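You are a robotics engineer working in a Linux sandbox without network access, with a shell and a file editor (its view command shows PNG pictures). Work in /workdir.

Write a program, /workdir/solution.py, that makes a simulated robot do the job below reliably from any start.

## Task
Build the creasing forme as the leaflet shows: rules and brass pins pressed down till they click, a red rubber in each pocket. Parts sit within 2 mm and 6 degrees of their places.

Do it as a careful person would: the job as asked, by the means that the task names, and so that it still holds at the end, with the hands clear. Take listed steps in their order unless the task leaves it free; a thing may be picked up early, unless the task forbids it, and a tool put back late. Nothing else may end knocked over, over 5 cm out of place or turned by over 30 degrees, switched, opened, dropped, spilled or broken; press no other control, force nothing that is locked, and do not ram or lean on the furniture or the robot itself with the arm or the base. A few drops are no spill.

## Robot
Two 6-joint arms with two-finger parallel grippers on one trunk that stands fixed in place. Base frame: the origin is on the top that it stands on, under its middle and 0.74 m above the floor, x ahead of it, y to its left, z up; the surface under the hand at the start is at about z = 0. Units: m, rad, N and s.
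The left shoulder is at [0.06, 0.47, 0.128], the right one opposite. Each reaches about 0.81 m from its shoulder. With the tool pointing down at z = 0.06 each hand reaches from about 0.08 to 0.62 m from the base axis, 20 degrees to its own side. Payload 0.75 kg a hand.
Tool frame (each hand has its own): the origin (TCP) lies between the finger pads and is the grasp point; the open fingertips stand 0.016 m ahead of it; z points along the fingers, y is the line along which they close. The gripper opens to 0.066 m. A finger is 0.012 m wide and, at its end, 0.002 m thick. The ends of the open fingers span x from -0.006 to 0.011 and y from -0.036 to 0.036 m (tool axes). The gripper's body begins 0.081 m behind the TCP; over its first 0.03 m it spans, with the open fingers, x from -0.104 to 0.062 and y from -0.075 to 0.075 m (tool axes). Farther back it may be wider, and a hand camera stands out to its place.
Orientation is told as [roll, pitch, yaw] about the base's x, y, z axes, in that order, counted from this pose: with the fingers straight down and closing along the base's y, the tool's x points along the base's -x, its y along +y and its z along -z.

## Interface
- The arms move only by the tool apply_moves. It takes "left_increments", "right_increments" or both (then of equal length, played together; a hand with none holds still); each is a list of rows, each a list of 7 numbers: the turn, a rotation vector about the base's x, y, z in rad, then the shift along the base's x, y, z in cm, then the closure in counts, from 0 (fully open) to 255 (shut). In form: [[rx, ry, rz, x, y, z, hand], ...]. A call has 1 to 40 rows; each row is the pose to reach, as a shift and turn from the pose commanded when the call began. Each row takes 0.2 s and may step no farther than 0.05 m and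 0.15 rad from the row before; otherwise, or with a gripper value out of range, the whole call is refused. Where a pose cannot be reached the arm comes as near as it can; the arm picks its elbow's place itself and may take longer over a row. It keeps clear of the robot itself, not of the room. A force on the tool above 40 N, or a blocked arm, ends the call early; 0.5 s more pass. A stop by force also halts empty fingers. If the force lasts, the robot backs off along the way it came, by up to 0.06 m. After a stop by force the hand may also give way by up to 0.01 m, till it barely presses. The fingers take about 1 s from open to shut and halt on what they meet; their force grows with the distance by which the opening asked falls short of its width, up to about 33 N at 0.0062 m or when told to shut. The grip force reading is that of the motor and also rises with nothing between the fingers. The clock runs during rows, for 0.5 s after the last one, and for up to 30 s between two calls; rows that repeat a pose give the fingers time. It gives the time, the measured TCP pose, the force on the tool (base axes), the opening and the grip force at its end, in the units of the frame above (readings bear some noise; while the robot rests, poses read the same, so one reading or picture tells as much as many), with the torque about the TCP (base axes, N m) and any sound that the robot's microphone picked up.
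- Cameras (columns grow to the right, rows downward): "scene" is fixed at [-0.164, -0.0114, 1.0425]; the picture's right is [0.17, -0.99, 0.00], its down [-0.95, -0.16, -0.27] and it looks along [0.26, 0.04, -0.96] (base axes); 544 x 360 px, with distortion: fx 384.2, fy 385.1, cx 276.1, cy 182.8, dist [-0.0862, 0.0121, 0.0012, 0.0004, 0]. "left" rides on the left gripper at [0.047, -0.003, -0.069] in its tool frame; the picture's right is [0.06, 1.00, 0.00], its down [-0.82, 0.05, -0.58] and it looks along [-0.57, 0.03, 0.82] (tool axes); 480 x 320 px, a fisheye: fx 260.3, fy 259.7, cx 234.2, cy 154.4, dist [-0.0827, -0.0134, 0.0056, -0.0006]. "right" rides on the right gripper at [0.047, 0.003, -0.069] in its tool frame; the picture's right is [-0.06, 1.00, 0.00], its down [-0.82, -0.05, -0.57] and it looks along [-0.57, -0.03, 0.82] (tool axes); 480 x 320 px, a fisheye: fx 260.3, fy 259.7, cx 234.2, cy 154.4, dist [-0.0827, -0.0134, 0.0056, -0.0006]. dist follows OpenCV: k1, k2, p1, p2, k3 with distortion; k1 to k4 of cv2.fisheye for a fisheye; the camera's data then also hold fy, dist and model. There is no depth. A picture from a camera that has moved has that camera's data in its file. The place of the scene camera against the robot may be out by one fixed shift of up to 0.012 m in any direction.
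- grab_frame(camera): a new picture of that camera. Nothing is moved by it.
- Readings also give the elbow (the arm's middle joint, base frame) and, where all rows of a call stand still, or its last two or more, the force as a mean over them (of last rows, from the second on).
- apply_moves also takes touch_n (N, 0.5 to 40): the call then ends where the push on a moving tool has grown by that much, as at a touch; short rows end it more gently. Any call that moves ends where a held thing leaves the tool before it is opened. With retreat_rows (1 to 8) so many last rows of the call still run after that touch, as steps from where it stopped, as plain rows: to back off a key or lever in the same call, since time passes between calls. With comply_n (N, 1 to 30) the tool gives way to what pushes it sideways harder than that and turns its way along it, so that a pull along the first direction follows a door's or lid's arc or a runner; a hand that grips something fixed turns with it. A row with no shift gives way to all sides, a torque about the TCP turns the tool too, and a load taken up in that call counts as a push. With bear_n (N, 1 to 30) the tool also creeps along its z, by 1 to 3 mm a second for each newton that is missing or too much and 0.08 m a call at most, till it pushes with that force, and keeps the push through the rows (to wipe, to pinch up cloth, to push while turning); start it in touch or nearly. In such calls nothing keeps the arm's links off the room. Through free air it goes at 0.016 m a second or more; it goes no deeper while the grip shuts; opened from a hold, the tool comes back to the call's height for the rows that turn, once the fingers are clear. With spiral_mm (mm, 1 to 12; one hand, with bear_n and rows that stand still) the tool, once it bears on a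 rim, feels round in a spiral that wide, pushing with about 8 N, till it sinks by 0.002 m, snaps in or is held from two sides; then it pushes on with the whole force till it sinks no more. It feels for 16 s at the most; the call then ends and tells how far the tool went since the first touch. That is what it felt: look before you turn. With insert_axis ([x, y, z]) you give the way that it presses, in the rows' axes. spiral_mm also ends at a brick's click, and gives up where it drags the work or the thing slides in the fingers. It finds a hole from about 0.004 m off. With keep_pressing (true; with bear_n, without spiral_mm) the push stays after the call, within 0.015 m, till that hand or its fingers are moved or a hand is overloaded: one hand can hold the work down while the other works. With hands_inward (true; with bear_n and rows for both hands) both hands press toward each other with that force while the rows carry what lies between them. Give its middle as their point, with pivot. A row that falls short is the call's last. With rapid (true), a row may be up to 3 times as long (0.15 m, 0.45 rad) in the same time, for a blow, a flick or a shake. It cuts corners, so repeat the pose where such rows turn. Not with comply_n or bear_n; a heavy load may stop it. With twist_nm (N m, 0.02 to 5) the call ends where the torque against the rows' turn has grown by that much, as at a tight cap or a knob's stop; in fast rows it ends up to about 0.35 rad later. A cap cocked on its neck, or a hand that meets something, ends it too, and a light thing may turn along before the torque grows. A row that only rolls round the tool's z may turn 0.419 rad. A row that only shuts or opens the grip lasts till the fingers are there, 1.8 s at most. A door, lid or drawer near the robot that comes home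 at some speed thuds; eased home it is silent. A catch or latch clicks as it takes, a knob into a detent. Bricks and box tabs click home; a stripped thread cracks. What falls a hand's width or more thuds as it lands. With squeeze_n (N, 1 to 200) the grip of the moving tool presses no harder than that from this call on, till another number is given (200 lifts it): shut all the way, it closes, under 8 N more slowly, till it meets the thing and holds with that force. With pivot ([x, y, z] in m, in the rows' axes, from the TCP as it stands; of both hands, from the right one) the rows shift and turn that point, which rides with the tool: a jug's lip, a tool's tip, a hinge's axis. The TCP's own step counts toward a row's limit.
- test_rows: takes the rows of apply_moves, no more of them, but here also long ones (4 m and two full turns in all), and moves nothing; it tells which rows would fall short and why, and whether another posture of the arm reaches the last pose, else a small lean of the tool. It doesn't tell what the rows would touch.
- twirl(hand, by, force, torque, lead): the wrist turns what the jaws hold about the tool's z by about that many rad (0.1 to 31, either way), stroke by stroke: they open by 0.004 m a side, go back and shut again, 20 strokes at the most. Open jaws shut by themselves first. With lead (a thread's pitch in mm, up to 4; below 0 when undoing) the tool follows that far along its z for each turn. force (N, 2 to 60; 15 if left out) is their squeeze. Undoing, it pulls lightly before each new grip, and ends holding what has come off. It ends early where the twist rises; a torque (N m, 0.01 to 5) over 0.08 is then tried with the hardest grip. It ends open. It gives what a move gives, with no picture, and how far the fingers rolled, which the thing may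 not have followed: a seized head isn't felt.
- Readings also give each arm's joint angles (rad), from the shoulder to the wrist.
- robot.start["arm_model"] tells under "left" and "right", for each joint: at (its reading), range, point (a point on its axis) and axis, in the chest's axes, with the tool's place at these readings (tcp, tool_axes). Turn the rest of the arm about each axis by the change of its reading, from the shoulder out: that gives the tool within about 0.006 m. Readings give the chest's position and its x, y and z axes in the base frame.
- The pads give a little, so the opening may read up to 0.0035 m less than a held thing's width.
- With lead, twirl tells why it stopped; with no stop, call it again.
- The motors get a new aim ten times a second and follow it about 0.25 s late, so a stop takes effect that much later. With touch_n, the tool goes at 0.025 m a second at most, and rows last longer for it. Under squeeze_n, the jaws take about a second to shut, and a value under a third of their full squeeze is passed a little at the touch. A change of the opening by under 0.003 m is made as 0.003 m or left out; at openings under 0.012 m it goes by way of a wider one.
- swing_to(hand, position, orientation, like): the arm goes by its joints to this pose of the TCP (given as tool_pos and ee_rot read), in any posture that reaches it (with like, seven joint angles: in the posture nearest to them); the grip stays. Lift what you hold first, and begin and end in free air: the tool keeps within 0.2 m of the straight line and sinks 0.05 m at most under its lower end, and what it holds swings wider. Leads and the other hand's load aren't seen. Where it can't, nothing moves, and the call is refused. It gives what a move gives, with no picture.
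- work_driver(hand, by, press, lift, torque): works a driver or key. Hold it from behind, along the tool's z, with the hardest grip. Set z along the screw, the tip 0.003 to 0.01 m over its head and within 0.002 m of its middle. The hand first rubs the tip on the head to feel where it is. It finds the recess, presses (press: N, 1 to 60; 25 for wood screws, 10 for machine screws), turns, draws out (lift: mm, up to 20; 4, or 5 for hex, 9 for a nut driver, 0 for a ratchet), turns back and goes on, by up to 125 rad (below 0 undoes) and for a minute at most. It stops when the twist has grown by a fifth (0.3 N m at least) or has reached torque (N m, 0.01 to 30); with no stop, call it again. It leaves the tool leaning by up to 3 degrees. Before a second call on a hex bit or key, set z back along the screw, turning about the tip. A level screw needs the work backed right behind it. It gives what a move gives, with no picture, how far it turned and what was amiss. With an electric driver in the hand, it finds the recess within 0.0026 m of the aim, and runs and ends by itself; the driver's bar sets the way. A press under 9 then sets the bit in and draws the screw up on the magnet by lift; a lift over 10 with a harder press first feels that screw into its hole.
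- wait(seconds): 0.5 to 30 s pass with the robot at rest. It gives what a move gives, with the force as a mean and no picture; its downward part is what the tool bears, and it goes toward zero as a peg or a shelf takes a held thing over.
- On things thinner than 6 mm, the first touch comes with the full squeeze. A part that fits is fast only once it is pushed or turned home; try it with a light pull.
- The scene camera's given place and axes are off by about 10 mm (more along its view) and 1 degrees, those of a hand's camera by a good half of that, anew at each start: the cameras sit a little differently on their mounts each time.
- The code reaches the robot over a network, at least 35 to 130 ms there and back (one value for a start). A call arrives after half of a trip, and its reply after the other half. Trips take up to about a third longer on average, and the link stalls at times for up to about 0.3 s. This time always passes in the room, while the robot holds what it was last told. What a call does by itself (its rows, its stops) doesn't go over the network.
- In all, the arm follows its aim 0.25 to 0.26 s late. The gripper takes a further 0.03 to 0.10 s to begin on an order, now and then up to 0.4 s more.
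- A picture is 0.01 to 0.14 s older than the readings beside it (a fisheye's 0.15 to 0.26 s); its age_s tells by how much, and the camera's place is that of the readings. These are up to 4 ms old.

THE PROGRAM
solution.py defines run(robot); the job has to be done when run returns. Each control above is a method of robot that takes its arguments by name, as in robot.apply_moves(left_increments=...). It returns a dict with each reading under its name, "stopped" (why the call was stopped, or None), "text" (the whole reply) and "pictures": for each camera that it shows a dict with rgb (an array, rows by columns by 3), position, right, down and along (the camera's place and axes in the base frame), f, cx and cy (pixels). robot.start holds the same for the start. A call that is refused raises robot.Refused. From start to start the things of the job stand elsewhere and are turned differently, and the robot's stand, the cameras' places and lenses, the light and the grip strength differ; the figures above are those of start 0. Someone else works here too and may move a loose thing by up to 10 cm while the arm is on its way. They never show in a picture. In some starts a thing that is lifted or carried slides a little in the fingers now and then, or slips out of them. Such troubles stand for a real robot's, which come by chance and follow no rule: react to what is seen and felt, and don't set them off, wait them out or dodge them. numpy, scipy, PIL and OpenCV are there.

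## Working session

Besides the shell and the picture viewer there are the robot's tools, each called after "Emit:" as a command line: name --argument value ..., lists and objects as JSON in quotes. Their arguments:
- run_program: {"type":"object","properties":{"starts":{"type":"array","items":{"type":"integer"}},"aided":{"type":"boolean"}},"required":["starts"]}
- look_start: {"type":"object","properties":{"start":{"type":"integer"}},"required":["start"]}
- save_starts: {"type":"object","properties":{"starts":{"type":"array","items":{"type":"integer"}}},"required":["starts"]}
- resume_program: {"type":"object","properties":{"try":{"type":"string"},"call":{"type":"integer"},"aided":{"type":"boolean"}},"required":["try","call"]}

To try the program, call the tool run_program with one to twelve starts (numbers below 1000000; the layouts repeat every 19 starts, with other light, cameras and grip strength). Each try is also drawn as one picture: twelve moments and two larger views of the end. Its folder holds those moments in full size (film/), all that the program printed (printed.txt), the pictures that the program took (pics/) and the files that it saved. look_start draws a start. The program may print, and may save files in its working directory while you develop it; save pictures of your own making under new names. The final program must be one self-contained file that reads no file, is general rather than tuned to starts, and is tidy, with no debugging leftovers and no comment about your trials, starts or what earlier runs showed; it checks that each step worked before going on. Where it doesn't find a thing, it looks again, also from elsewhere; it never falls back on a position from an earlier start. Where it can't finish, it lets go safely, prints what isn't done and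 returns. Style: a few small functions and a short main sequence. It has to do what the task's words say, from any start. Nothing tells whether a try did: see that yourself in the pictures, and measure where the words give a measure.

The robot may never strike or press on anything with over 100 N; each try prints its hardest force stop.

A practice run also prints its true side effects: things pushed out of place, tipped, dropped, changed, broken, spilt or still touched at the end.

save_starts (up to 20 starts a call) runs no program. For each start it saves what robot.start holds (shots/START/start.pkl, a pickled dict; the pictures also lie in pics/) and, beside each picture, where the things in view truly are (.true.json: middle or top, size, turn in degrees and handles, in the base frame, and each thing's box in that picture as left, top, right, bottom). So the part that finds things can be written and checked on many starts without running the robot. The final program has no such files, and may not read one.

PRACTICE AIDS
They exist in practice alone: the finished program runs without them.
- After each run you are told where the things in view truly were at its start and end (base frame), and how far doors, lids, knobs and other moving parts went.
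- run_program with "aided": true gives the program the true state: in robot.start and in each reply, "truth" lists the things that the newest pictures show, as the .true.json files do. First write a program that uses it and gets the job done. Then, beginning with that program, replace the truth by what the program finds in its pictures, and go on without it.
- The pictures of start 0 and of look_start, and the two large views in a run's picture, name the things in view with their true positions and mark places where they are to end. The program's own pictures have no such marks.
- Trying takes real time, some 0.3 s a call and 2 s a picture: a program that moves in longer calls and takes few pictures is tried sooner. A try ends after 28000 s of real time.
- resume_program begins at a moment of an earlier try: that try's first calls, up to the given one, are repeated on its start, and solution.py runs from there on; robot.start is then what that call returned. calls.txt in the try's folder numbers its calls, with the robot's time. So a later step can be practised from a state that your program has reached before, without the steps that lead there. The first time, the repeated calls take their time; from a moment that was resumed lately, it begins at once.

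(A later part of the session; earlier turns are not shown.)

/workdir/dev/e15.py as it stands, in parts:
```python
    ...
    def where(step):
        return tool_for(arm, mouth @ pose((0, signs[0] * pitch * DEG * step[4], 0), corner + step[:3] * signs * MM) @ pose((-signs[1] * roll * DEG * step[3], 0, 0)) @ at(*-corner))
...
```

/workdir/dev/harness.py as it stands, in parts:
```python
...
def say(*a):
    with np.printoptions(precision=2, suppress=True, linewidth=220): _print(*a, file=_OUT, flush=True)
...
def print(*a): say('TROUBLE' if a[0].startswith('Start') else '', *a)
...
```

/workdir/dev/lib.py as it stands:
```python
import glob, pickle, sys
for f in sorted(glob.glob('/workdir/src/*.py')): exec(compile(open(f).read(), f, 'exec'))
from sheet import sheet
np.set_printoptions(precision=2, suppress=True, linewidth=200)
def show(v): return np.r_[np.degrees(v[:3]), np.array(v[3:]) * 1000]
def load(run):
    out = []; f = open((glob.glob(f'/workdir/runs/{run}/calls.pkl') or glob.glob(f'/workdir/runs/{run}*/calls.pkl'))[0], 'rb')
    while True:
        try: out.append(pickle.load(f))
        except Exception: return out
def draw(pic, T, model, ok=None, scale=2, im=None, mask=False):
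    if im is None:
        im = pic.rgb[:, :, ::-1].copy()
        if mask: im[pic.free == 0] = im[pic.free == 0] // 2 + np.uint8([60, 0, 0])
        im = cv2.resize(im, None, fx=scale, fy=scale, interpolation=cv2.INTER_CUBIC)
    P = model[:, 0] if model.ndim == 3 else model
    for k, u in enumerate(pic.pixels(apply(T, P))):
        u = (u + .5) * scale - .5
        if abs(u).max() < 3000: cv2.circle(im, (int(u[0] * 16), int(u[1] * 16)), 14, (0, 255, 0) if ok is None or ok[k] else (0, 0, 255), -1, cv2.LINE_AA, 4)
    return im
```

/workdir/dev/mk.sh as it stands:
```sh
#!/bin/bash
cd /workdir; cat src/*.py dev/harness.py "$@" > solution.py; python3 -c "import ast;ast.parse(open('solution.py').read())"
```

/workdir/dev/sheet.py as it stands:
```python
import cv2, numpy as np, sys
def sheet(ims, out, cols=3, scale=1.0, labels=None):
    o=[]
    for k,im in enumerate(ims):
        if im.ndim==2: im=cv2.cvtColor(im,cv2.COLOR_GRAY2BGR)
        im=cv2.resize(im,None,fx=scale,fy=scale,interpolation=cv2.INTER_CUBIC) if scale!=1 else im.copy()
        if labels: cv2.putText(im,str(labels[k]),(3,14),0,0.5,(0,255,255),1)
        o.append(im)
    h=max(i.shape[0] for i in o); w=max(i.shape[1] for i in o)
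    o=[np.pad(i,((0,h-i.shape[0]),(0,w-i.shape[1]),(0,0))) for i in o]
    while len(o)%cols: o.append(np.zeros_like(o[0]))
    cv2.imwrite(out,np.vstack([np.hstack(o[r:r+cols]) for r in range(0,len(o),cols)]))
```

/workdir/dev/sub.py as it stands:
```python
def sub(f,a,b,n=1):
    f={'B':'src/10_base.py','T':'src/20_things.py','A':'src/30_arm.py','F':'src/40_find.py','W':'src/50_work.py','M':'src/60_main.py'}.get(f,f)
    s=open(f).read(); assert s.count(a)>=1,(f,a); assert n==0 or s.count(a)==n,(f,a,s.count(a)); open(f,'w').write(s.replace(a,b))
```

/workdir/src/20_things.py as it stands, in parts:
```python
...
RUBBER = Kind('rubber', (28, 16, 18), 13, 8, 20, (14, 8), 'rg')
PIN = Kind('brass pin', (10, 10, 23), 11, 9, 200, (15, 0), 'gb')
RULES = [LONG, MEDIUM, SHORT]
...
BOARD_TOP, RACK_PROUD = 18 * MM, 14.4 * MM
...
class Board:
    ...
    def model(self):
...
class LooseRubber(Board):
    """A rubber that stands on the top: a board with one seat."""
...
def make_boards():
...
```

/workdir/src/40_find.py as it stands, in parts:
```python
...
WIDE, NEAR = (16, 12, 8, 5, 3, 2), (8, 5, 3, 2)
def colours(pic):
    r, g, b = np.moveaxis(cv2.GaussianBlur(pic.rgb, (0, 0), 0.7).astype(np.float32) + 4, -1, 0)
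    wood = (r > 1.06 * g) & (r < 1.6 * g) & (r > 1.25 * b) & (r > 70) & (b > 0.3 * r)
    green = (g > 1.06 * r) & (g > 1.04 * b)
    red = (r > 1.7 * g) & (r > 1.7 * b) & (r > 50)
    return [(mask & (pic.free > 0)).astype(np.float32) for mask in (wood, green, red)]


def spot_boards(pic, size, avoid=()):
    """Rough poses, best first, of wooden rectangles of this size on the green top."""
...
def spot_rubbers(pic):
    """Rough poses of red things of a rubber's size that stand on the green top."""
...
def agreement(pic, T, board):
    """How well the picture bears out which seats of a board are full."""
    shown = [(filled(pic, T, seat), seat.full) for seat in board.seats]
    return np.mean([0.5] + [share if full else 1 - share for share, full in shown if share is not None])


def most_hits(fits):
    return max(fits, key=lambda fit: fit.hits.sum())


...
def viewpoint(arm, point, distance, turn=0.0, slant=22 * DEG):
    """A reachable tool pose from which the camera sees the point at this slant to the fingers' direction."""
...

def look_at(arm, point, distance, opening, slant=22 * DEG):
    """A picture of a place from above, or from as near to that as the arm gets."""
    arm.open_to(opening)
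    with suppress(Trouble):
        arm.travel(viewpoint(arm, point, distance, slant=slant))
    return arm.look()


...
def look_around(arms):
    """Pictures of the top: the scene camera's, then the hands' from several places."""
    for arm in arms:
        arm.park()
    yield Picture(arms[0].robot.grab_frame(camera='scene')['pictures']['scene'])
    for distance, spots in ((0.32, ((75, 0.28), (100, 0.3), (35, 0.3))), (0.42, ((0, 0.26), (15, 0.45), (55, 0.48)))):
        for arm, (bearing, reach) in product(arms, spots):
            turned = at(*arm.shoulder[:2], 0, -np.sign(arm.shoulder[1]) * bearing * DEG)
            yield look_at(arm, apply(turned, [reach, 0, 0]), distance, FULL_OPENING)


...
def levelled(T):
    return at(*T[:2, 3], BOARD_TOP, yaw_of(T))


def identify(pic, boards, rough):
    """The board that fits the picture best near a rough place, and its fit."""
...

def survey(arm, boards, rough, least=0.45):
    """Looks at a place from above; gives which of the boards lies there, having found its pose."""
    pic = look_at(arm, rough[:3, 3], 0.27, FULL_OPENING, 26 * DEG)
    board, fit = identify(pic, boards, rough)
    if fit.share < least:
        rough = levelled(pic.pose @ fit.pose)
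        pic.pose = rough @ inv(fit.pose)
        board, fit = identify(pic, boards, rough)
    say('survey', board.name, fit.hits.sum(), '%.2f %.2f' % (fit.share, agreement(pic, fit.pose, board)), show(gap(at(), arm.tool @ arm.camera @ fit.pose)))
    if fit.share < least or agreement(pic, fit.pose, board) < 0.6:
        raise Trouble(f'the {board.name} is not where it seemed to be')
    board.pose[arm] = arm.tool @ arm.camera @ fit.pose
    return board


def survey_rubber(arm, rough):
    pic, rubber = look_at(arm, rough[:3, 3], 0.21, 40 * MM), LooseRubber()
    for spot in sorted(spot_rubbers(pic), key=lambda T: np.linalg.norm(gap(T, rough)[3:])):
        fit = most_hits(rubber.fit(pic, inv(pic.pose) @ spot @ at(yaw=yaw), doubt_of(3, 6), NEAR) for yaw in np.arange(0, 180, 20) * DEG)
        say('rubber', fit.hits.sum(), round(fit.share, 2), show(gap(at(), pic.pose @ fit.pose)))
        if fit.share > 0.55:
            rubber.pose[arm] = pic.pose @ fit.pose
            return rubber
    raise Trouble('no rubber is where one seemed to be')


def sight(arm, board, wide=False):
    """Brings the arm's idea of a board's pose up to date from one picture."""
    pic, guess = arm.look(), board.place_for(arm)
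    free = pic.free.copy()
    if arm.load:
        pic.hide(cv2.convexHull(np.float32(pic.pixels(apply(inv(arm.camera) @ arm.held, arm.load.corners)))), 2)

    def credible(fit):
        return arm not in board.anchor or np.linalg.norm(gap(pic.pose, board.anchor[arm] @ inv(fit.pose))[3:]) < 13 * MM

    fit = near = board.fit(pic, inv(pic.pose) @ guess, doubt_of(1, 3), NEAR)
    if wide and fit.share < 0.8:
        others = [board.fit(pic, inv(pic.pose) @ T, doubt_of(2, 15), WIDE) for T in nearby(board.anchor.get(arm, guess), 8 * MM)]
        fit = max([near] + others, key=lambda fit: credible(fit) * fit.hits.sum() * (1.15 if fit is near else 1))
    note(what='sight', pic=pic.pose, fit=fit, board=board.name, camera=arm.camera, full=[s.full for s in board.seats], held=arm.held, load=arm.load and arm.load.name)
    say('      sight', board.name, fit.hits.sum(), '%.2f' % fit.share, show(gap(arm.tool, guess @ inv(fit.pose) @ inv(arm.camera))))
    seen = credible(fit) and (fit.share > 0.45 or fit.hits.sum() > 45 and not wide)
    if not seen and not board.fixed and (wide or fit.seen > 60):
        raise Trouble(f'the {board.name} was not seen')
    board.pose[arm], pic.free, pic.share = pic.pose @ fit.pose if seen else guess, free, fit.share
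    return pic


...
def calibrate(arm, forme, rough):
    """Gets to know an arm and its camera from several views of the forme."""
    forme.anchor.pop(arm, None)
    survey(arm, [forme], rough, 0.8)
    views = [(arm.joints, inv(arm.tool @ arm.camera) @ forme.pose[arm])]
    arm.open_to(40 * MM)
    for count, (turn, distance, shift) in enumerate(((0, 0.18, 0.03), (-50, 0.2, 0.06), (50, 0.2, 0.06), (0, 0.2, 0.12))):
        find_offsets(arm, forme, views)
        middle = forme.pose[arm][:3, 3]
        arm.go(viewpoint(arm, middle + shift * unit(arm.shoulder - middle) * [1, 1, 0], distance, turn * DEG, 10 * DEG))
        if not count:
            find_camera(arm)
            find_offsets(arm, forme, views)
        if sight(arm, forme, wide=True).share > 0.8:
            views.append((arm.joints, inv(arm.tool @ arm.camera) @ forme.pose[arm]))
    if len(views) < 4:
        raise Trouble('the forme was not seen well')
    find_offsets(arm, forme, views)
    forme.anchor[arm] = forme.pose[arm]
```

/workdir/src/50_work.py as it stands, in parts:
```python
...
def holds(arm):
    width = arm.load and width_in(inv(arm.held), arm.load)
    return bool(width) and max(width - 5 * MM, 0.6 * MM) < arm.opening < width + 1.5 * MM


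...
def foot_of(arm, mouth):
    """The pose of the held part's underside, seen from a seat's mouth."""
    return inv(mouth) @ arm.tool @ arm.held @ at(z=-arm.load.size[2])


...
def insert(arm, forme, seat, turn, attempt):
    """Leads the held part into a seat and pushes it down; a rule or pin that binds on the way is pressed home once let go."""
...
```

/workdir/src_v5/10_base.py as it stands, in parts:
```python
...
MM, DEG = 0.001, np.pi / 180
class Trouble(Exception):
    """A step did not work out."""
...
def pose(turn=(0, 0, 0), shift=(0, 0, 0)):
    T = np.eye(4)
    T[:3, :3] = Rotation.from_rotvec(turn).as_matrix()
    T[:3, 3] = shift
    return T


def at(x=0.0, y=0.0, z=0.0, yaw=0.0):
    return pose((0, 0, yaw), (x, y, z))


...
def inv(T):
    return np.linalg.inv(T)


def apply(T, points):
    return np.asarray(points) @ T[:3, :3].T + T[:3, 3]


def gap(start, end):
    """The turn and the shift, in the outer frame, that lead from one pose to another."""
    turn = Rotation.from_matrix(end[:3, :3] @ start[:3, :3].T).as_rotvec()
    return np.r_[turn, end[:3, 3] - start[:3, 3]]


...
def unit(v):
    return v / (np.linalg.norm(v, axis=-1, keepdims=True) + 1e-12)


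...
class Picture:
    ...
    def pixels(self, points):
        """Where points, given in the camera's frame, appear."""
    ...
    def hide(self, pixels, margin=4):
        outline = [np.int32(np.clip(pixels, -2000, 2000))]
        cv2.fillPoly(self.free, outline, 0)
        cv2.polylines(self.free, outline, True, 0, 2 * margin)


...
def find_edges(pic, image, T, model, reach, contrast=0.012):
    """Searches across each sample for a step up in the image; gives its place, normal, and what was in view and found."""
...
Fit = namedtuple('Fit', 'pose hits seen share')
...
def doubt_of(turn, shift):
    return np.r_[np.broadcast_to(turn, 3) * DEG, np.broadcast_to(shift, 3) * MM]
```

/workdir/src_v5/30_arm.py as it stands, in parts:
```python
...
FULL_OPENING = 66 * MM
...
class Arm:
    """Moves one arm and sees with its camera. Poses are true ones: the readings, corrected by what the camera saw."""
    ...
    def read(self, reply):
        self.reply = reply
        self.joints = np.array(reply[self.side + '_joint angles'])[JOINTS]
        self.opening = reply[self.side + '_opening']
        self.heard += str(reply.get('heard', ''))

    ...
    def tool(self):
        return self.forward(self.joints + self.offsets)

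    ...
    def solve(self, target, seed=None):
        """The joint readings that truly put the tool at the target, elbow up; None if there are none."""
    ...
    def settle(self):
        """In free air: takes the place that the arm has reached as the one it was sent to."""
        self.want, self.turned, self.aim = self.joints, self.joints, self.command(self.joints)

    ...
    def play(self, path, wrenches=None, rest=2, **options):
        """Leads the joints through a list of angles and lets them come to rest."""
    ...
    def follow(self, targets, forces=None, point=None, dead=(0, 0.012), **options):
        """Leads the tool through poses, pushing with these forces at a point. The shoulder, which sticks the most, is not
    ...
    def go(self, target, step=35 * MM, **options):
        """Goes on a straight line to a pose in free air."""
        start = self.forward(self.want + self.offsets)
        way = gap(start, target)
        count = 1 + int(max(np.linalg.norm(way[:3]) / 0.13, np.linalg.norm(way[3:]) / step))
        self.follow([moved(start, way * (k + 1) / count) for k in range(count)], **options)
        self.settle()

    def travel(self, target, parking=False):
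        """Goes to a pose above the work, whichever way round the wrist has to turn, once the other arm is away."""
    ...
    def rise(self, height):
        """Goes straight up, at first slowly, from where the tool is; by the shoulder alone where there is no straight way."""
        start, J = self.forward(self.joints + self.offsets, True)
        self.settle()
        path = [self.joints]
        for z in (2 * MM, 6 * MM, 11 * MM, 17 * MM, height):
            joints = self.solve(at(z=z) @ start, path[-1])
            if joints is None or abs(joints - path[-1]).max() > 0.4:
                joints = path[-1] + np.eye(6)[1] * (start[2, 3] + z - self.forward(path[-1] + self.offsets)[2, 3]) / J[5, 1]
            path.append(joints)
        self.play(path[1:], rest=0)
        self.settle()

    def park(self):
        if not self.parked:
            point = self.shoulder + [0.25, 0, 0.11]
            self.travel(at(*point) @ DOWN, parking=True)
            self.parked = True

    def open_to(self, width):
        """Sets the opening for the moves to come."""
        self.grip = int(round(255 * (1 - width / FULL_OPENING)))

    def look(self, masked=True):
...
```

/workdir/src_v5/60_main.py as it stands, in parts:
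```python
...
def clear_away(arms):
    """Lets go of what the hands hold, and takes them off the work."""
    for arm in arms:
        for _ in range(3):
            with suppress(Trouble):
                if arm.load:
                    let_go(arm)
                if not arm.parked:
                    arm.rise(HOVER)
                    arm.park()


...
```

```bash
cd /workdir; for d in runs/034_*; do echo "${d##*/} $(grep -c TROUBLE $d/out.txt) $(grep -c 'GAVE UP' $d/out.txt) $(grep '^END' $d/out.txt | cut -c1-100)"; done; echo; head -24 runs/034_start404/out.txt | cut -c1-200
```

```text
034_start212 0 0 END [] ej:30/0 ej:30/0 ej:30/0 ej:30/0 lo:28/0 lo:28/0 lo:28/0 lo:28/0 me:28/0 me:28/0 me:28/0 me:28
034_start214 0 0 END [] ej:30/0 ej:30/0 ej:30/0 ej:30/0 lo:28/0 lo:28/0 lo:28/0 lo:28/0 me:28/0 me:28/0 me:28/0 me:28
034_start217 0 0 END [] ej:30/0 ej:30/0 ej:30/0 ej:30/0 lo:28/0 lo:28/0 lo:28/0 lo:28/0 me:28/0 me:28/0 me:28/0 me:28
034_start380 0 0 END [] ej:30/0 ej:30/0 ej:30/0 ej:30/0 lo:28/0 lo:28/0 lo:28/0 lo:28/0 me:28/0 me:28/0 me:28/0 me:28
034_start402 0 0 END [] ej:30/0 ej:30/0 ej:30/0 ej:30/0 lo:28/0 lo:28/0 lo:28/0 lo:28/0 me:28/0 me:28/0 me:28/0 me:28
034_start404 20 0 END ['long rule', 'long rule', 'long rule', 'long rule', 'medium rule', 'medium rule', 'medium rule'
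034_start407 0 0 END [] ej:30/0 ej:30/0 ej:30/0 ej:30/0 lo:28/0 lo:28/0 lo:28/0 lo:28/0 me:28/0 me:28/0 me:28/0 me:28
034_start409 1 0 END [] ej:30/0 ej:30/0 ej:30/0 ej:30/0 lo:28/0 lo:28/0 lo:28/0 lo:28/0 me:28/0 me:28/0 me:28/0 me:28
034_start413 1 0 END [] ej:30/0 ej:30/0 ej:30/0 ej:30/0 lo:28/0 lo:28/0 lo:28/0 lo:28/0 me:28/0 me:28/0 me:28/0 me:28
034_start414 0 0 END [] ej:30/0 ej:30/0 ej:30/0 ej:30/0 lo:28/0 lo:28/0 lo:28/0 lo:28/0 me:28/0 me:28/0 me:28/0 me:28
034_start415 17 4 END ['rubber', 'brass pin', 'brass pin', 'brass pin'] ej:30/0 ej:30/0 ej:30/0 lo:28/0 lo:28/0 lo:28/
034_start426 1 0 END [] ej:30/0 ej:30/0 ej:30/0 ej:30/0 lo:28/0 lo:28/0 lo:28/0 lo:28/0 me:28/0 me:28/0 me:28/0 me:28

checkpoint 0
survey forme 725 1.00 0.97 [-12.4    1.86  89.51 454.32 -44.39  24.86]
offsets [-0.    0.85 -0.49 10.9  -3.52 -0.52] [409.9   19.65] 91.92455284370342 [0.08 0.03 0.   0.   0.   0.04]
fingers 172 0.9662921348314607 [ 0.03 -0.13  0.02 -7.83  0.87 12.82]
offsets [-0.   -0.34 -0.86 10.99 -1.84 -0.39] [407.34  22.76] 92.07689882623073 [0.07 0.04 0.   0.   0.   0.01]
      sight forme 553 1.00 [-0.31 -0.09 -0.23 -0.55 -2.29 -0.66]
offsets [-0.    0.57 -2.45 10.9  -0.96 -1.5 ] [407.77  26.06] 93.3503060445701 [0.25 0.36 0.21 0.42 0.16 0.02]
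      sight forme 552 1.00 [ 0.02 -0.26 -0.04 -1.51  2.39  1.59]
offsets [-0.04  0.33 -2.09 10.82 -1.14 -1.1 ] [408.88  24.41] 92.90216563975522 [0.5  0.79 0.36 1.09 1.62 1.09]
      sight forme 564 1.00 [-0.11 -0.03  0.52  2.32 -2.06  0.91]
offsets [ 0.01  0.1  -1.73 10.79 -1.25 -1.32] [407.54  24.72] 93.08441635226161 [0.47 0.81 2.17 1.93 2.13 0.89]
      sight forme 667 1.00 [ 0.05  0.28 -0.33 -1.3   0.18 -0.06]
offsets [-0.02  0.28 -2.07 10.85 -1.06 -1.82] [407.68  25.29] 93.63269615899563 [0.23 1.05 2.56 2.27 2.29 0.81]
survey forme 181 0.26 0.92 [ -0.79   7.4  -86.23 368.35 -33.32  35.17]
  failed the forme is not where it seemed to be
survey forme 116 0.15 0.75 [  8.9    2.78 -84.26 -47.38 182.06  18.25]
  failed the forme is not where it seemed to be
survey forme 33 0.04 0.95 [ -0.82  -0.24 -90.1   97.84   2.05 -19.03]
  failed the forme is not where it seemed to be
survey forme 152 0.20 0.66 [  2.49  -0.23 -86.68 390.17   6.25  -9.87]
  failed the forme is not where it seemed to be
survey forme 105 0.13 0.66 [-15.14  -7.83 105.65  53.54 200.98  21.82]
  failed the forme is not where it seemed to be
survey forme 94 0.12 0.80 [ 12.1   -5.93 157.38  80.6  239.22   1.64]
```

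```bash
cd /workdir && awk '/^rubber/{p=1} p' runs/034_start415/out.txt | grep -v "^      \|stage\|heard: snap" | cut -c1-200 | head -60
```

```text
rubber 88 0.92 [   0.32   -0.06   -6.46   78.73 -224.57   15.37]
rubber [('right', 2.5, 10, array([-70.,   0.]))] True 817.6
  closed rubber [ 0.29  0.14  0.05 -0.19  0.41 -1.18] opening 0.0263
  tamp [-0.06 -0.19  0.09  0.45 -1.13 -1.66] ejecti [0.197, 0.078, 0.026] y-90 t0 [0.017, 0.035] dz15.9
  hold 0.373 -0.2 0.0 ejecti [0.197, 0.08, 0.05] y-90 t0 [0.041, 0.059] dz15.8
  off [ 0.07 -0.    0.    0.    0.25 -2.86]
  enter 0 2 [-1 -1] q2 1.47 miss
  pushed 6.6 left 0.4  ejecti [0.175, 0.08, 0.021] y-90 t0 [0.012, 0.03] dz16.1
  placed 0  ejecti [0.175, 0.08, 0.021] y-90 t0 [0.012, 0.03] dz61.5
checkpoint 825
rubber 60 0.62 [   0.06    0.02   -9.26   24.97 -246.91   17.29]
rubber [('right', 0.1, 0, array([-20.,   0.]))] True 866.4
  closed rubber [ 0.21  0.12  0.59 -0.21  0.21 -1.22] opening 0.0148
  tamp [-0.25  0.09 -0.21  0.02 -1.28 -1.5 ] short  [0.222, 0.03, 0.017] y90 t0 [0.005, 0.028] dz23.9
  hold 0.405 -0.2 0.0 ejecti [0.196, 0.03, 0.049] y90 t0 [0.04, 0.058] dz14.5
  off [ 0.   -0.03  0.    0.02  0.   -2.72]
  enter 0 3 [-1 -1] q2 1.57 miss
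  pushed 6.6 left -0.1  ejecti [0.175, 0.03, 0.021] y90 t1 [0.012, 0.03] dz15.1
  placed 0  ejecti [0.175, 0.03, 0.021] y90 t0 [0.012, 0.03] dz58.3
checkpoint 867
rubber 96 1.0 [  0.28   0.07   3.82  34.07 -88.99  16.07]
rubber [('right', 2.6, 20, array([30.,  0.]))] True 916.3
  failed the rubber was not seen
TROUBLE Starting afresh: the rubber was not seen.
checkpoint 875
rubber 96 1.0 [  0.14   0.12   2.76 -14.19 -70.89  16.26]
rubber [('right', 5.9, 35, array([30.,  0.]))] True 930.7
  closed rubber [-0.11  0.02  0.58  0.28 -0.13 -0.06] opening 0.0148
    * 944.8 right hand out of reach, approached as far as the arm can: row 7 (row 7: the arm would meet the robot's body; short by 0.012 m and 0.07 rad)
  failed the arm fell short
    * 945.6 right hand out of reach, approached as far as the arm can: row 1 (row 1: the arm would meet the robot's body; short by 0.007 m and 0.017 rad)
  failed the arm fell short
    * 946.5 right hand out of reach, approached as far as the arm can: row 1 (row 1: the arm would meet the robot's body; short by 0.008 m and 0.017 rad)
  failed the arm fell short
    * 947.3 right hand out of reach, approached as far as the arm can: row 1 (row 1: the arm would meet the robot's body; short by 0.008 m and 0.017 rad)
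  failed the arm fell short
    * 948.1 right hand out of reach, approached as far as the arm can: row 1 (row 1: the arm would meet the robot's body; short by 0.007 m and 0.017 rad)
  failed the arm fell short
    * 948.9 right hand out of reach, approached as far as the arm can: row 1 (row 1: the arm would meet the robot's body; short by 0.008 m and 0.017 rad)
  failed the arm fell short
  GAVE UP at [30.  0.]
    * 949.7 right hand out of reach, approached as far as the arm can: row 1 (row 1: the arm would meet the robot's body; short by 0.007 m and 0.017 rad)
  failed the arm fell short
    * 950.5 right hand out of reach, approached as far as the arm can: row 1 (row 1: the arm would meet the robot's body; short by 0.007 m and 0.017 rad)
  failed the arm fell short
    * 951.3 right hand out of reach, approached as far as the arm can: row 1 (row 1: the arm would meet the robot's body; short by 0.007 m and 0.017 rad)
  failed the arm fell short
    * 952.1 right hand out of reach, approached as far as the arm can: row 1 (row 1: the arm would meet the robot's body; short by 0.007 m and 0.017 rad)
  failed the arm fell short
    * 953.0 right hand out of reach, approached as far as the arm can: row 1 (row 1: the arm would meet the robot's body; short by 0.007 m and 0.017 rad)
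  failed the arm fell short
    * 953.8 right hand out of reach, approached as far as the arm can: row 1 (row 1: the arm would meet the robot's body; short by 0.007 m and 0.017 rad)
  failed the arm fell short
  GAVE UP at [80.  0.]
    * 954.6 right hand out of reach, approached as far as the arm can: row 1 (row 1: the arm would meet the robot's body; short by 0.008 m and 0.017 rad)
  failed the arm fell short
    * 955.5 right hand out of reach, approached as far as the arm can: row 1 (row 1: the arm would meet the robot's body; short by 0.007 m and 0.017 rad)
  failed the arm fell short
    * 956.3 right hand out of reach, approached as far as the arm can: row 1 (row 1: the arm would meet the robot's body; short by 0.007 m and 0.017 rad)
  failed the arm fell short
```

```bash
cd /workdir && python3 - <<'EOF'
import sys; sys.path.insert(0,'/workdir/dev')
from lib import *
L=[x for x in load('034_start404') if x[0]!='note']
ims=[];lab=[]
for i in range(0,60):
    if L[i][0]=='grab_frame' and L[i][1]['camera']!='left' or i<6 and L[i][0]=='grab_frame':
        ims.append(L[i][2]['pictures'][L[i][1]['camera']]['rgb'][:,:,::-1]); lab.append(f'{i} {L[i][1]["camera"]}')
sheet(ims[:6],'/workdir/v/a.png',3,1,lab)
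EOF
grep -h "^offsets" runs/03[2-4]_*/out.txt | awk 'NR%6==0' | sed 's/\].*//; s/offsets \[//' | awk '{for(i=1;i<=6;i++){s[i]+=$i*$i; if($i*$i>m[i])m[i]=$i*$i}; n++} END{for(i=1;i<=6;i++) printf "%.1f/%.1f ", sqrt(s[i]/n), sqrt(m[i]); print n}'; grep -h "^survey forme" runs/03[2-4]_start{?,??,[123]??,40[0-35-9],4[12]?}/out.txt 2>/dev/null | awk '{print $3,$4,$5,$6,$7,$8}' | sort -k2,2n | head -8
```

```text
0.1/0.2 0.4/1.0 1.0/2.6 6.7/10.9 1.5/3.2 1.9/4.2 100
107 0.21 0.88 [ 2.44 4.75
283 0.37 0.87 [ 1.94 -0.73
739 0.95 0.90 [ 2.33 -4.65
742 0.95 0.90 [ 2.29 -4.73
744 0.95 0.90 [ 2.49 -4.67
682 0.96 0.95 [ 4.51 1.09
641 0.97 0.92 [ -3.16 3.97
719 0.97 0.89 [ -0.2 -1.81
```

View /workdir/v/a.png

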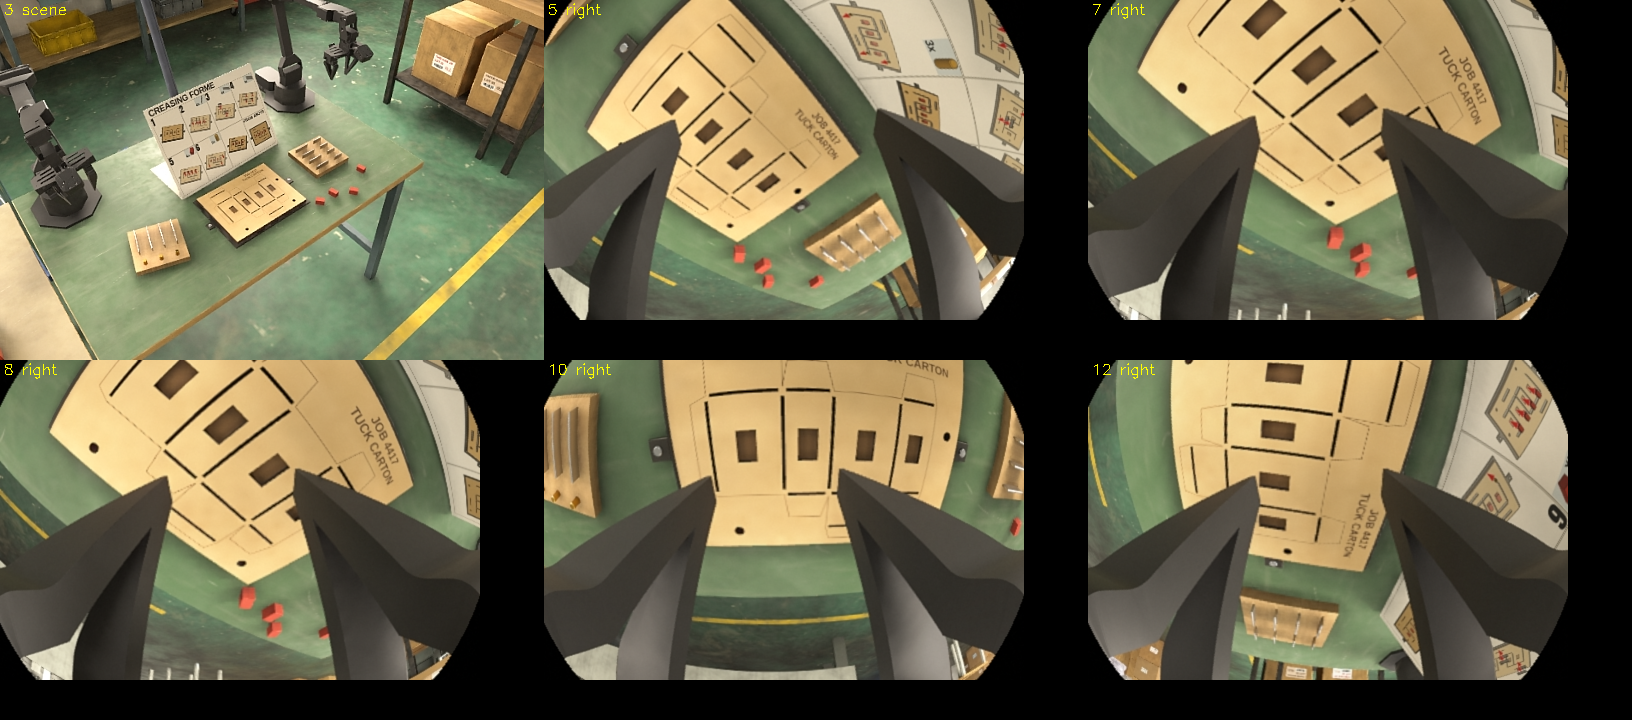

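```bash
cd /workdir && cat > dev/surv.py <<'EOF'
"""collect the first survey picture of each arm in each run"""
import sys; sys.path.insert(0,'/workdir/dev')
from lib import *
out=[]
for d in sorted(glob.glob('/workdir/runs/03[234]*')):
    L=[]; f=open(d+'/calls.pkl','rb')
    for _ in range(90):
        try: L.append(pickle.load(f))
        except Exception: break
    S=L[0][2]; seen=set(); 
    for n,k,r in L:
        if n=='apply_moves': last=r
        if n=='grab_frame' and k['camera']!='scene' and k['camera'] not in seen:
            seen.add(k['camera']); out.append(dict(run=d.split('/')[-1],side=k['camera'],start={a:b for a,b in S.items()},last={a:b for a,b in last.items() if a!='pictures'},frame=r))
print(len(out)); pickle.dump(out,open('/workdir/dev/surv.pkl','wb'))
o=[o for o in out if '404' in o['run'] and o['side']=='left'][0]
cv2.imwrite('/workdir/v/a.png',o['frame']['pictures']['left']['rgb'][:,:,::-1])
EOF
python3 dev/surv.py; grep -n "" dev/harness.py | sed -n '1,45p' | cut -c1-160
```

```text
68
1:
2:
3:import pickle as _pk, time as _tm
4:_print = print
5:_OUT = open('out.txt', 'w')
6:def say(*a):
7:    with np.printoptions(precision=2, suppress=True, linewidth=220): _print(*a, file=_OUT, flush=True)
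8:def show(v): return np.r_[np.degrees(v[:3]), np.array(v[3:]) * 1000]
9:class Spy:
10:    def __init__(s, robot):
11:        s._r = robot; s.start = robot.start; s.Refused = robot.Refused; s.f = open('calls.pkl', 'wb'); s.n = 0
12:        _pk.dump(('start', {}, robot.start), s.f)
13:    def __getattr__(s, name):
14:        def call(**kw):
15:            r = getattr(s._r, name)(**kw); s.n += 1; _pk.dump((name, kw, r), s.f); s.f.flush(); return r
16:        return call
17:def note(**kw):
18:    kw = {k: (dict(v._asdict()) if hasattr(v, '_asdict') else v) for k, v in kw.items()}
19:    _pk.dump(('note', kw, None), SPY[0].f); SPY[0].f.flush()
20:SPY = []
21:def spy(robot):
22:    SPY.append(Spy(robot)); return SPY[0]
23:
24:def checkpoint(arms, boards, **more):
25:    st = dict(n=SPY[0].n + BASE[0], arms=[{k: v for k, v in a.__dict__.items() if k not in ('robot', 'reply', 'other', 'load')} | dict(load=a.load and a.load
26:              boards=[dict(pose={a.side: T for a, T in b.pose.items()}, anchor={a.side: T for a, T in b.anchor.items()}, full=[s.full for s in b.seats], fast
27:    note(what='checkpoint', state=st); say('checkpoint', st['n'])
28:BASE = [0]
29:def restore(robot):
30:    import base64
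31:    st = _pk.loads(base64.b64decode(STATE)); BASE[0] = st['n']
32:    arms = []
33:    for d in st['arms']:
34:        a = Arm.__new__(Arm); a.failed_at = []; a.turned = d['want']; a.__dict__.update(d); a.robot = robot; a.reply = {}; arms.append(a)
35:        a.load = {k.name: k for k in RULES + [PIN, RUBBER]}.get(d['load'])
36:    arms[0].other, arms[1].other = arms[1], arms[0]
37:    forme, racks = make_boards()
38:    for b, d in zip([forme] + racks, st['boards']):
39:        b.pose = {a: d['pose'][a.side] for a in arms if a.side in d['pose']}
40:        b.anchor = {a: d.get('anchor', d['pose'])[a.side] for a in arms if b.fixed}
41:        for s, f, g in zip(b.seats, d['full'], d.get('fast', d['full'])): s.full = f; s.fast = g and b.fixed
42:    return arms, forme, racks, st['more']
43:def truth_near(arm, p=None):
44:    T = [t for t in arm.reply.get('truth', []) if 'holder' not in t['name']]
45:    if not T: return ''
```

View /workdir/v/a.png

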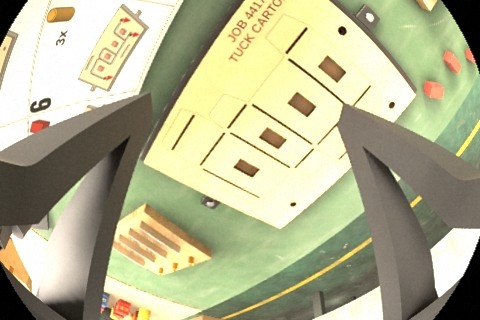

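```bash
cd /workdir && cat > dev/surv2.py <<'EOF'
import sys; sys.path.insert(0,'/workdir/dev')
from lib import *
O=pickle.load(open('/workdir/dev/surv.pkl','rb'))
rows=[]
for o in O:
    pic=Picture(o['frame']['pictures'][o['side']]); I=pic.rgb.astype(float)
    c=I[30:130,180:300].reshape(-1,3); w=np.median(c,0)
    r,g,b=np.moveaxis(I,-1,0); m=(g>1.04*r)&(g>1.02*b)&(g>50); G=np.percentile(I[m],70,axis=0) if m.sum()>100 else np.zeros(3)
    m=(r>1.6*g)&(r>1.6*b)&(r>90); R=np.percentile(I[m],85,axis=0) if m.sum()>60 else np.zeros(3)
    rows.append((w[1],o['run'],o['side'],w,(w[0]+4)/(w[1]+4),(w[0]+4)/(w[2]+4),G,R))
rows.sort(key=lambda r:-r[0])
for r in rows[:9]+rows[-3:]: print(r[1][4:],r[2],r[3],'%.2f %.2f'%r[4:6],r[6],r[7])
A=np.array([r[4:6] for r in rows]); print(np.percentile(A,[0,5,25,50,75,95,100],axis=0).T)
EOF
python3 dev/surv2.py; ls shots | wc -l; cat runs/034_start404/pics/*left*.json 2>/dev/null | head -c 500
```

```text
start16 right [254. 254. 199.] 1.00 1.27 [126. 165. 134.] [158.  80.  67.]
start219 left [255. 254. 184.] 1.00 1.38 [136. 157. 119.] [251. 125.  97.]
start404 left [255. 254. 166.] 1.00 1.52 [186. 212. 151.] [254. 143. 108.]
start219 right [255. 248. 174.] 1.03 1.46 [131. 153. 116.] [0. 0. 0.]
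start409 right [255. 247. 193.] 1.03 1.31 [139. 169. 142.] [155.8  84.8  73. ]
start409 left [254. 241. 191.] 1.05 1.32 [125. 155. 129.] [245. 118. 100.]
start415 left [253. 235. 178.] 1.08 1.41 [128. 159. 130.] [231. 115.  95.]
start384 left [254. 226. 160.] 1.12 1.57 [125. 147. 112.] [0. 0. 0.]
start413 right [252. 226. 163.] 1.11 1.53 [116. 144. 116.] [236. 112.  91.]
start214 left [186. 154. 103.] 1.20 1.78 [103. 121.  89.] [221.  98.  75.]
start214 left [185. 153. 103.] 1.20 1.77 [103. 121.  89.] [223.   99.3  77. ]
start210 left [122. 148. 105.] 0.83 1.16 [137. 160. 118.] [231. 130. 103.]
[[0.83 1.01 1.13 1.17 1.2  1.22 1.27]
 [1.16 1.32 1.53 1.66 1.76 1.83 1.89]]
31
{"position": [0.2748, 0.1461, 0.3116], "right": [-0.0587, 0.9982, 0.0089], "down": [0.8197, 0.0432, 0.5711], "along": [0.5697, 0.0408, -0.8208], "f": 260.3, "cx": 234.2, "cy": 154.4, "fy": 259.7, "dist": [-0.0827, -0.0134, 0.0056, -0.0006], "model": "fisheye", "age_s": 0.209}{"position": [0.3115, 0.0772, 0.2608], "right": [0.8056, 0.5925, -0.0021], "down": [0.4864, -0.6594, 0.5732], "along": [0.3383, -0.4628, -0.8194], "f": 260.3, "cx": 234.2, "cy": 154.4, "fy": 259.7, "dist": [-0.0827, -0.0134,
```

```bash
cd /workdir && rm -rf src_v6 && cp -r src src_v6 && PYTHONPATH=dev python3 - <<'EOF'
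from sub import sub
sub('F', '''    wood = (r > 1.06 * g) & (r < 1.6 * g) & (r > 1.25 * b) & (r > 70) & (b > 0.3 * r)
    green = (g > 1.06 * r) & (g > 1.04 * b)
    red = (r > 1.7 * g) & (r > 1.7 * b) & (r > 50)
''', '''    glaring = r > 250
    wood = np.where(glaring, r > 1.12 * b, (r > 1.06 * g) & (r > 1.25 * b)) & (r < 1.5 * g) & (r > 70) & (b > 0.3 * r)
    green = (g > 1.06 * r) & (g > 1.04 * b)
    red = (r > np.where(glaring, 1.5, 1.7) * np.maximum(g, b)) & (r > 50)
''')
sub('F', '''def look_at(arm, point, distance, opening, slant=22 * DEG):
    """A picture of a place from above, or from as near to that as the arm gets."""
    arm.open_to(opening)
    with suppress(Trouble):
        arm.travel(viewpoint(arm, point, distance, slant=slant))
    return arm.look()
''', '''def views_of(arm, point, distance, opening, slant=22 * DEG):
    """Pictures of a place from above, the hand turned in different ways, or from as near to that as the arm gets."""
    arm.open_to(opening)
    for turn in (0, 40, -40):
        with suppress(Trouble):
            arm.travel(viewpoint(arm, point, distance, turn * DEG, slant))
        yield arm.look()
''')
sub('F', "yield look_at(arm, apply(turned, [reach, 0, 0]), distance, FULL_OPENING)", "yield next(views_of(arm, apply(turned, [reach, 0, 0]), distance, FULL_OPENING))")
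s=open('src/40_find.py').read()
a=s.index('def survey('); b=s.index('def sight(')
sub('F', s[a:b], '''def survey(arm, boards, rough, least=0.45):
    """Looks at a place from above; gives which of the boards lies there, having found its pose."""
    for pic in views_of(arm, rough[:3, 3], 0.27, FULL_OPENING, 26 * DEG):
        board, fit = identify(pic, boards, rough)
        if fit.share < least:
            level = levelled(pic.pose @ fit.pose)
            pic.pose = level @ inv(fit.pose)
            board, fit = identify(pic, boards, level)
        say('survey', board.name, fit.hits.sum(), '%.2f %.2f' % (fit.share, agreement(pic, fit.pose, board)), show(gap(at(), arm.tool @ arm.camera @ fit.pose)))
        if fit.share > least and agreement(pic, fit.pose, board) > 0.6:
            board.pose[arm] = arm.tool @ arm.camera @ fit.pose
            return board
    raise Trouble('no board is where one seemed to be')


def survey_rubber(arm, rough):
    rubber, yaws = LooseRubber(), np.arange(0, 180, 20) * DEG
    for pic in views_of(arm, rough[:3, 3], 0.21, 40 * MM):
        for spot in sorted(spot_rubbers(pic), key=lambda T: np.linalg.norm(gap(T, rough)[3:])):
            fit = most_hits(rubber.fit(pic, inv(pic.pose) @ spot @ at(yaw=yaw), doubt_of(3, 6), NEAR) for yaw in yaws)
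            say('rubber', fit.hits.sum(), round(fit.share, 2), show(gap(at(), pic.pose @ fit.pose)))
            if fit.share > 0.55:
                rubber.pose[arm] = pic.pose @ fit.pose
                return rubber
    raise Trouble('no rubber is where one seemed to be')


''')
sub('A', '''        """Goes straight up, at first slowly, from where the tool is; by the shoulder alone where there is no straight way."""
''', '''        """Goes straight up, at first slowly, from where the tool is; by the shoulder alone where there is no straight way.
        If it is stopped once clear of the work, as by the robot's own body, it steps toward the middle of its reach."""
''')
sub('A', '''        self.play(path[1:], rest=0)
        self.settle()

    def park''', '''        try:
            self.play(path[1:], rest=0)
        except Trouble:
            if self.tool[2, 3] < 50 * MM:
                raise
            out = (start[:3, 3] - self.shoulder) * [1, 1, 0]
            aside = at(*unit(out) * np.sign(0.28 - np.linalg.norm(out)) * 35 * MM)
            self.follow([aside @ self.tool, aside @ at(z=height) @ start])
        self.settle()

    def park''')
sub('M', '''    """Lets go of what the hands hold, and takes them off the work."""
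    for arm in arms:
        for _ in range(3):
''', '''    """Lowers what the hands hold to the boards' height, lets go of it, and takes them off the work."""
    for arm in arms:
        with suppress(Trouble):
            if holds(arm):
                arm.go(at(z=min(BOARD_TOP - foot_of(arm, at())[2, 3], 0)) @ arm.tool, step=10 * MM)
        for _ in range(3):
''')
EOF
cat > dev/surv3.py <<'EOF'
"""first survey of the forme, offline, with extra gain"""
import sys; sys.path.insert(0,'/workdir/dev')
import lib; from lib import *
O=pickle.load(open('/workdir/dev/surv.pkl','rb'))
sel=[o for o in O if (o['run'][9:],o['side']) in [('16','right'),('219','left'),('404','left'),('409','right'),('210','left'),('404','right')]]
for o in sel:
    class R: start=o['start']
    arm=Arm(R,o['side']); arm.read(o['last']); forme,_=make_boards()
    rough=spot_boards(Picture(o['start']['pictures']['scene']),forme.size)[0]
    for gain in (1,1.15,1.3):
        d=dict(o['frame']['pictures'][o['side']]); d['rgb']=np.uint8(np.clip(d['rgb']*float(gain),0,255))
        R.grab_frame=staticmethod(lambda camera: dict(pictures={camera:d}))
        pic=arm.look(); n=len(spot_boards(pic,forme.size)); b,fit=identify(pic,[forme],rough)
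        print(o['run'],o['side'],gain,n,fit.hits.sum(),'%.2f %.2f'%(fit.share,agreement(pic,fit.pose,b)),show(gap(at(),pic.pose@fit.pose)))
EOF
python3 dev/surv3.py
```

```text
032_start16 right 1 1 681 0.98 0.96 [ -3.41   0.44 -90.88 166.52  -8.59  10.52]
032_start16 right 1.15 0 452 0.65 0.79 [ -3.21   0.32 -91.15 166.28  -8.58  12.07]
032_start16 right 1.3 0 270 0.37 0.75 [ -2.56   3.    87.62 165.24  -4.78  11.81]
032_start210 left 1 0 832 0.99 0.89 [  3.09   0.3  -89.65 190.08  25.35   9.7 ]
032_start210 left 1.15 1 656 0.78 0.82 [  2.98  -0.06 -89.59 189.78  26.14  11.05]
032_start210 left 1.3 1 366 0.43 0.80 [ -6.09  -9.55  89.83 185.15  -3.5    7.04]
032_start219 left 1 1 802 1.00 0.94 [  4.86   0.16 -93.14 188.67  20.09  16.15]
032_start219 left 1.15 1 584 0.73 0.88 [  4.79  -0.32 -93.13 188.23  20.61  17.66]
032_start219 left 1.3 1 402 0.50 0.84 [  2.26  -1.45 -93.88 189.91  23.88  17.28]
034_start404 right 1 1 725 1.00 0.97 [-12.4    1.86  89.51 454.32 -44.39  24.86]
034_start404 right 1.15 2 721 0.99 0.91 [-12.55   1.59  89.55 454.21 -44.44  25.12]
034_start404 right 1.3 2 651 0.90 0.78 [-12.42   1.3   89.59 453.89 -44.8   25.93]
034_start404 left 1 1 584 0.80 0.76 [ -0.42  -1.91  92.94 429.89   5.86  24.59]
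034_start404 left 1.15 2 393 0.54 0.77 [  0.13  -2.7   92.98 429.44   5.66  28.16]
034_start404 left 1.3 1 187 0.26 0.80 [  2.45   3.68 -86.75 367.63 -32.87  26.6 ]
034_start409 right 1 1 712 0.99 0.89 [  1.3   -0.65 -87.77 177.79  14.83  14.42]
034_start409 right 1.15 1 482 0.68 0.80 [  1.51  -0.46 -87.71 177.77  14.16  16.57]
034_start409 right 1.3 0 200 0.26 0.78 [ -0.3   -2.72  92.43 211.31  14.84  16.78]
```

```bash
cd /workdir && python3 - <<'EOF'
import sys; sys.path.insert(0,'/workdir/dev')
from lib import *
for run,side in (('032_start16','right'),('032_start219','left'),('034_start409','right'),('034_start404','left'),('034_start214','left')):
    L=load(run); out=[]
    for j,(n,k,r) in enumerate(L):
        if n=='grab_frame' and k['camera']==side:
            I=r['pictures'][side]['rgb'].astype(float); R,G,B=np.moveaxis(I,-1,0)
            m=(R>1.1*B)&(R>150)&(R>=G-2)&(R<1.4*G)
            nxt=L[j+1][1] if j+1<len(L) and L[j+1][0]=='note' else {}
            sh=nxt['fit']['share'] if nxt.get('what')=='sight' and nxt['board']=='forme' else np.nan
            if m.sum()>3000: out.append([*np.percentile(I[m],75,axis=0),I[40:280,80:400].mean(),sh])
    A=np.array(out); print(run,side,len(A),'B pct',np.percentile(A[:,2],[0,25,50,75,100]),'G',np.percentile(A[:,1],[0,50,100]),'mean',np.percentile(A[:,3],[0,50,100]),'share',np.nanpercentile(A[:,4],[0,10,50]) if np.isfinite(A[:,4]).any() else '')
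EOF
```

```text
032_start16 right 298 B pct [153. 170. 180. 189. 227.] G [201. 237. 255.] mean [ 76.58  99.14 156.07] share [0.7  0.81 0.92]
032_start219 left 274 B pct [124. 153. 166. 177. 202.] G [178. 225. 255.] mean [ 87.65 111.19 150.31] share [0.63 0.81 0.94]
034_start409 right 308 B pct [154. 178. 187. 196. 224.] G [200. 239. 255.] mean [ 93.8  118.47 161.8 ] share [0.63 0.77 0.9 ]
034_start404 left 318 B pct [181.   195.25 204.   215.   219.  ] G [228. 254. 255.] mean [149.   196.82 224.3 ] share 
034_start214 left 390 B pct [110. 134. 142. 149. 195.] G [157. 187. 217.] mean [ 65.2   83.6  118.31] share [0.47 0.67 0.85]
```

```bash
cd /workdir && cat > dev/glare.py <<'EOF'
"""sight fits under extra gain, with and without a bloom term"""
import sys; sys.path.insert(0,'/workdir/dev')
import lib; from lib import *
K={k.name:k for k in RULES+[PIN,RUBBER]}
def fit2(pic, image, guess, model, doubt, reaches, bl):
    T, total = guess, np.zeros(7); centre = at(z=0.1)
    prior = np.diag(1 / np.r_[doubt, bl] ** 2)
    for reach in reaches:
        found, normal, in_view, good = find_edges(pic, image, T, model, reach)
        for _ in range(4):
            points = apply(T, model[:, 0]); here = pic.pixels(points)
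            miss = ((here - found) * normal).sum(1) + total[6]
            slope = np.stack([((pic.pixels(points + 1e-6 * e) - here) * normal).sum(1) / 1e-6 for e in centre[:3, :3].T], 1)
            J = np.c_[np.cross(apply(inv(centre), points), slope), slope, np.ones(len(miss))]
            weight = good / (1 + (miss / (0.35 * reach)) ** 2) ** 2 / reach
            step = -np.linalg.solve(J.T @ (J * weight[:, None]) + prior, J.T @ (weight * miss) + prior @ total)
            T, total = centre @ pose(step[:3], step[3:6]) @ inv(centre) @ T, total + step
    hits = good & (abs(miss) < 1)
    return Fit(T, hits, in_view.sum(), hits.sum() / max(in_view.sum(), 30)), total[6]
forme,racks=make_boards(); B={b.name:b for b in [forme]+racks}
rng=np.random.default_rng(0)
for run,side in (('034_start409','right'),('034_start217','left')):
    L=load(run); items=[]
    for j,(n,k,r) in enumerate(L):
        if n=='apply_moves': last=r
        if n=='note' and k['what']=='sight' and L[j-1][1].get('camera')==side and k['board'] in B: items.append((k,L[j-1][2]['pictures'][side],last[side+'_opening']))
    items=items[::4]
    for gain in ((1,1.12,1.25) if '409' in run else (1,1.5)):
        res={1e-4:[],0.5:[]}
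        for k,d,op in items:
            d=dict(d); d['rgb']=np.uint8(np.clip(d['rgb']*float(gain),0,255))
            a=Arm.__new__(Arm); a.side=side; a.heard=''; a.camera=k['camera']; a.opening=op
            class R: grab_frame=staticmethod(lambda camera: dict(pictures={camera:d}))
            a.robot=R; a.forward=lambda q: np.eye(4); a.joints=a.offsets=0
            pic=a.look()
            if k['load']: pic.hide(cv2.convexHull(np.float32(pic.pixels(apply(inv(a.camera) @ k['held'], K[k['load']].corners)))), 2)
            b=B[k['board']]
            for s,f in zip(b.seats,k['full']): s.full=f
            G=at(*rng.normal(0,1*MM,3))@k['fit']['pose']
            for bl in res:
                f,bv=fit2(pic,pic.warmth,G,b.model(),doubt_of(1,3),NEAR,bl)
                e=gap(inv(k['fit']['pose'])@inv(a.camera),inv(f.pose)@inv(a.camera)); res[bl].append([f.share,bv,np.linalg.norm(e[3:5])/MM,e[5]/MM])
        for bl,v in res.items():
            v=np.array(v); print(run,gain,bl,len(v),'share',np.percentile(v[:,0],[0,10,50]),'bloom %.2f'%np.median(v[:,1]),'xy',np.percentile(v[:,2],[50,90,100]),'z %.2f+-%.2f'%(v[:,3].mean(),v[:,3].std()))
EOF
python3 dev/glare.py
```

```text
034_start409 1 0.0001 73 share [0.65 0.77 0.9 ] bloom -0.00 xy [0.02 0.06 0.48] z -0.00+-0.05
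034_start409 1 0.5 73 share [0.68 0.77 0.91] bloom -0.07 xy [0.05 0.19 0.47] z 0.04+-0.11
034_start409 1.12 0.0001 73 share [0.55 0.65 0.8 ] bloom -0.00 xy [0.25 0.56 5.81] z -0.19+-0.28
034_start409 1.12 0.5 73 share [0.61 0.68 0.85] bloom -0.20 xy [0.25 0.49 6.51] z -0.13+-0.31
034_start409 1.25 0.0001 73 share [0.53 0.59 0.71] bloom -0.00 xy [0.43 1.06 5.97] z -0.33+-0.48
034_start409 1.25 0.5 73 share [0.56 0.63 0.8 ] bloom -0.32 xy [0.37 0.88 6.01] z -0.27+-0.47
034_start217 1 0.0001 39 share [0.67 0.86 0.94] bloom -0.00 xy [0.02 0.14 0.32] z 0.00+-0.06
034_start217 1 0.5 39 share [0.72 0.86 0.96] bloom -0.06 xy [0.05 0.26 0.42] z 0.02+-0.17
034_start217 1.5 0.0001 39 share [0.69 0.82 0.95] bloom -0.00 xy [0.09 0.24 0.32] z -0.04+-0.13
034_start217 1.5 0.5 39 share [0.73 0.84 0.96] bloom -0.19 xy [0.11 0.37 1.  ] z -0.01+-0.21
```

```bash
cd /workdir && PYTHONPATH=dev python3 - <<'EOF'
from sub import sub
sub('F', "survey(arm, [forme], rough, 0.8)", "survey(arm, [forme], rough, 0.55)")
sub('F', "if sight(arm, forme, wide=True).share > 0.8:", "if sight(arm, forme, wide=True).share > 0.6:")
EOF
cat dev/state.py | head -20; grep -n "def run\|STATE" dev/harness.py; python3 dev/state.py 034_start415 875 && dev/mk.sh dev/st.py && tail -c 300 dev/st.py
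```

```text
"""state.py RUN N -> dev/st.py with the checkpoint at call N"""
import sys, base64; sys.path.insert(0,'/workdir/dev')
from lib import *
for n,k,r in load(sys.argv[1]):
    if n=='note' and k['what']=='checkpoint' and k['state']['n']==int(sys.argv[2]):
        open('/workdir/dev/st.py','w').write('STATE = %r\n'%base64.b64encode(pickle.dumps(k['state']))); print('ok')
31:    st = _pk.loads(base64.b64decode(STATE)); BASE[0] = st['n']
67:def run(robot):
69:    if 'STATE' not in globals(): return _run(robot)
ok
mJiYmJZXV9lChovH2UaG5oEWgUSwCFlGgWh5RSlChLAUsESwSGlGgeiUOAzoiqHl1ffT83pLlIw//vP0htAj362WS//05ZHy3F0T8z0gZ1wf/vv6fcacynV30/DmlDTXKjZ79jtQ8bBrPQv3it7SEIfWe/nD1VnzYFZT972r158P/vPyiDhoU7jJI/AAAAAAAAAAAAAAAAAAAAAAAAAAAAAAAAAAAAAAAA8D+UdJRic2jKfZRo2F2UKImJiYmJiYmJZWjaXZQoiYmJiYmJiYlldWWMBG1vcmWUfZR1Lg=='
```

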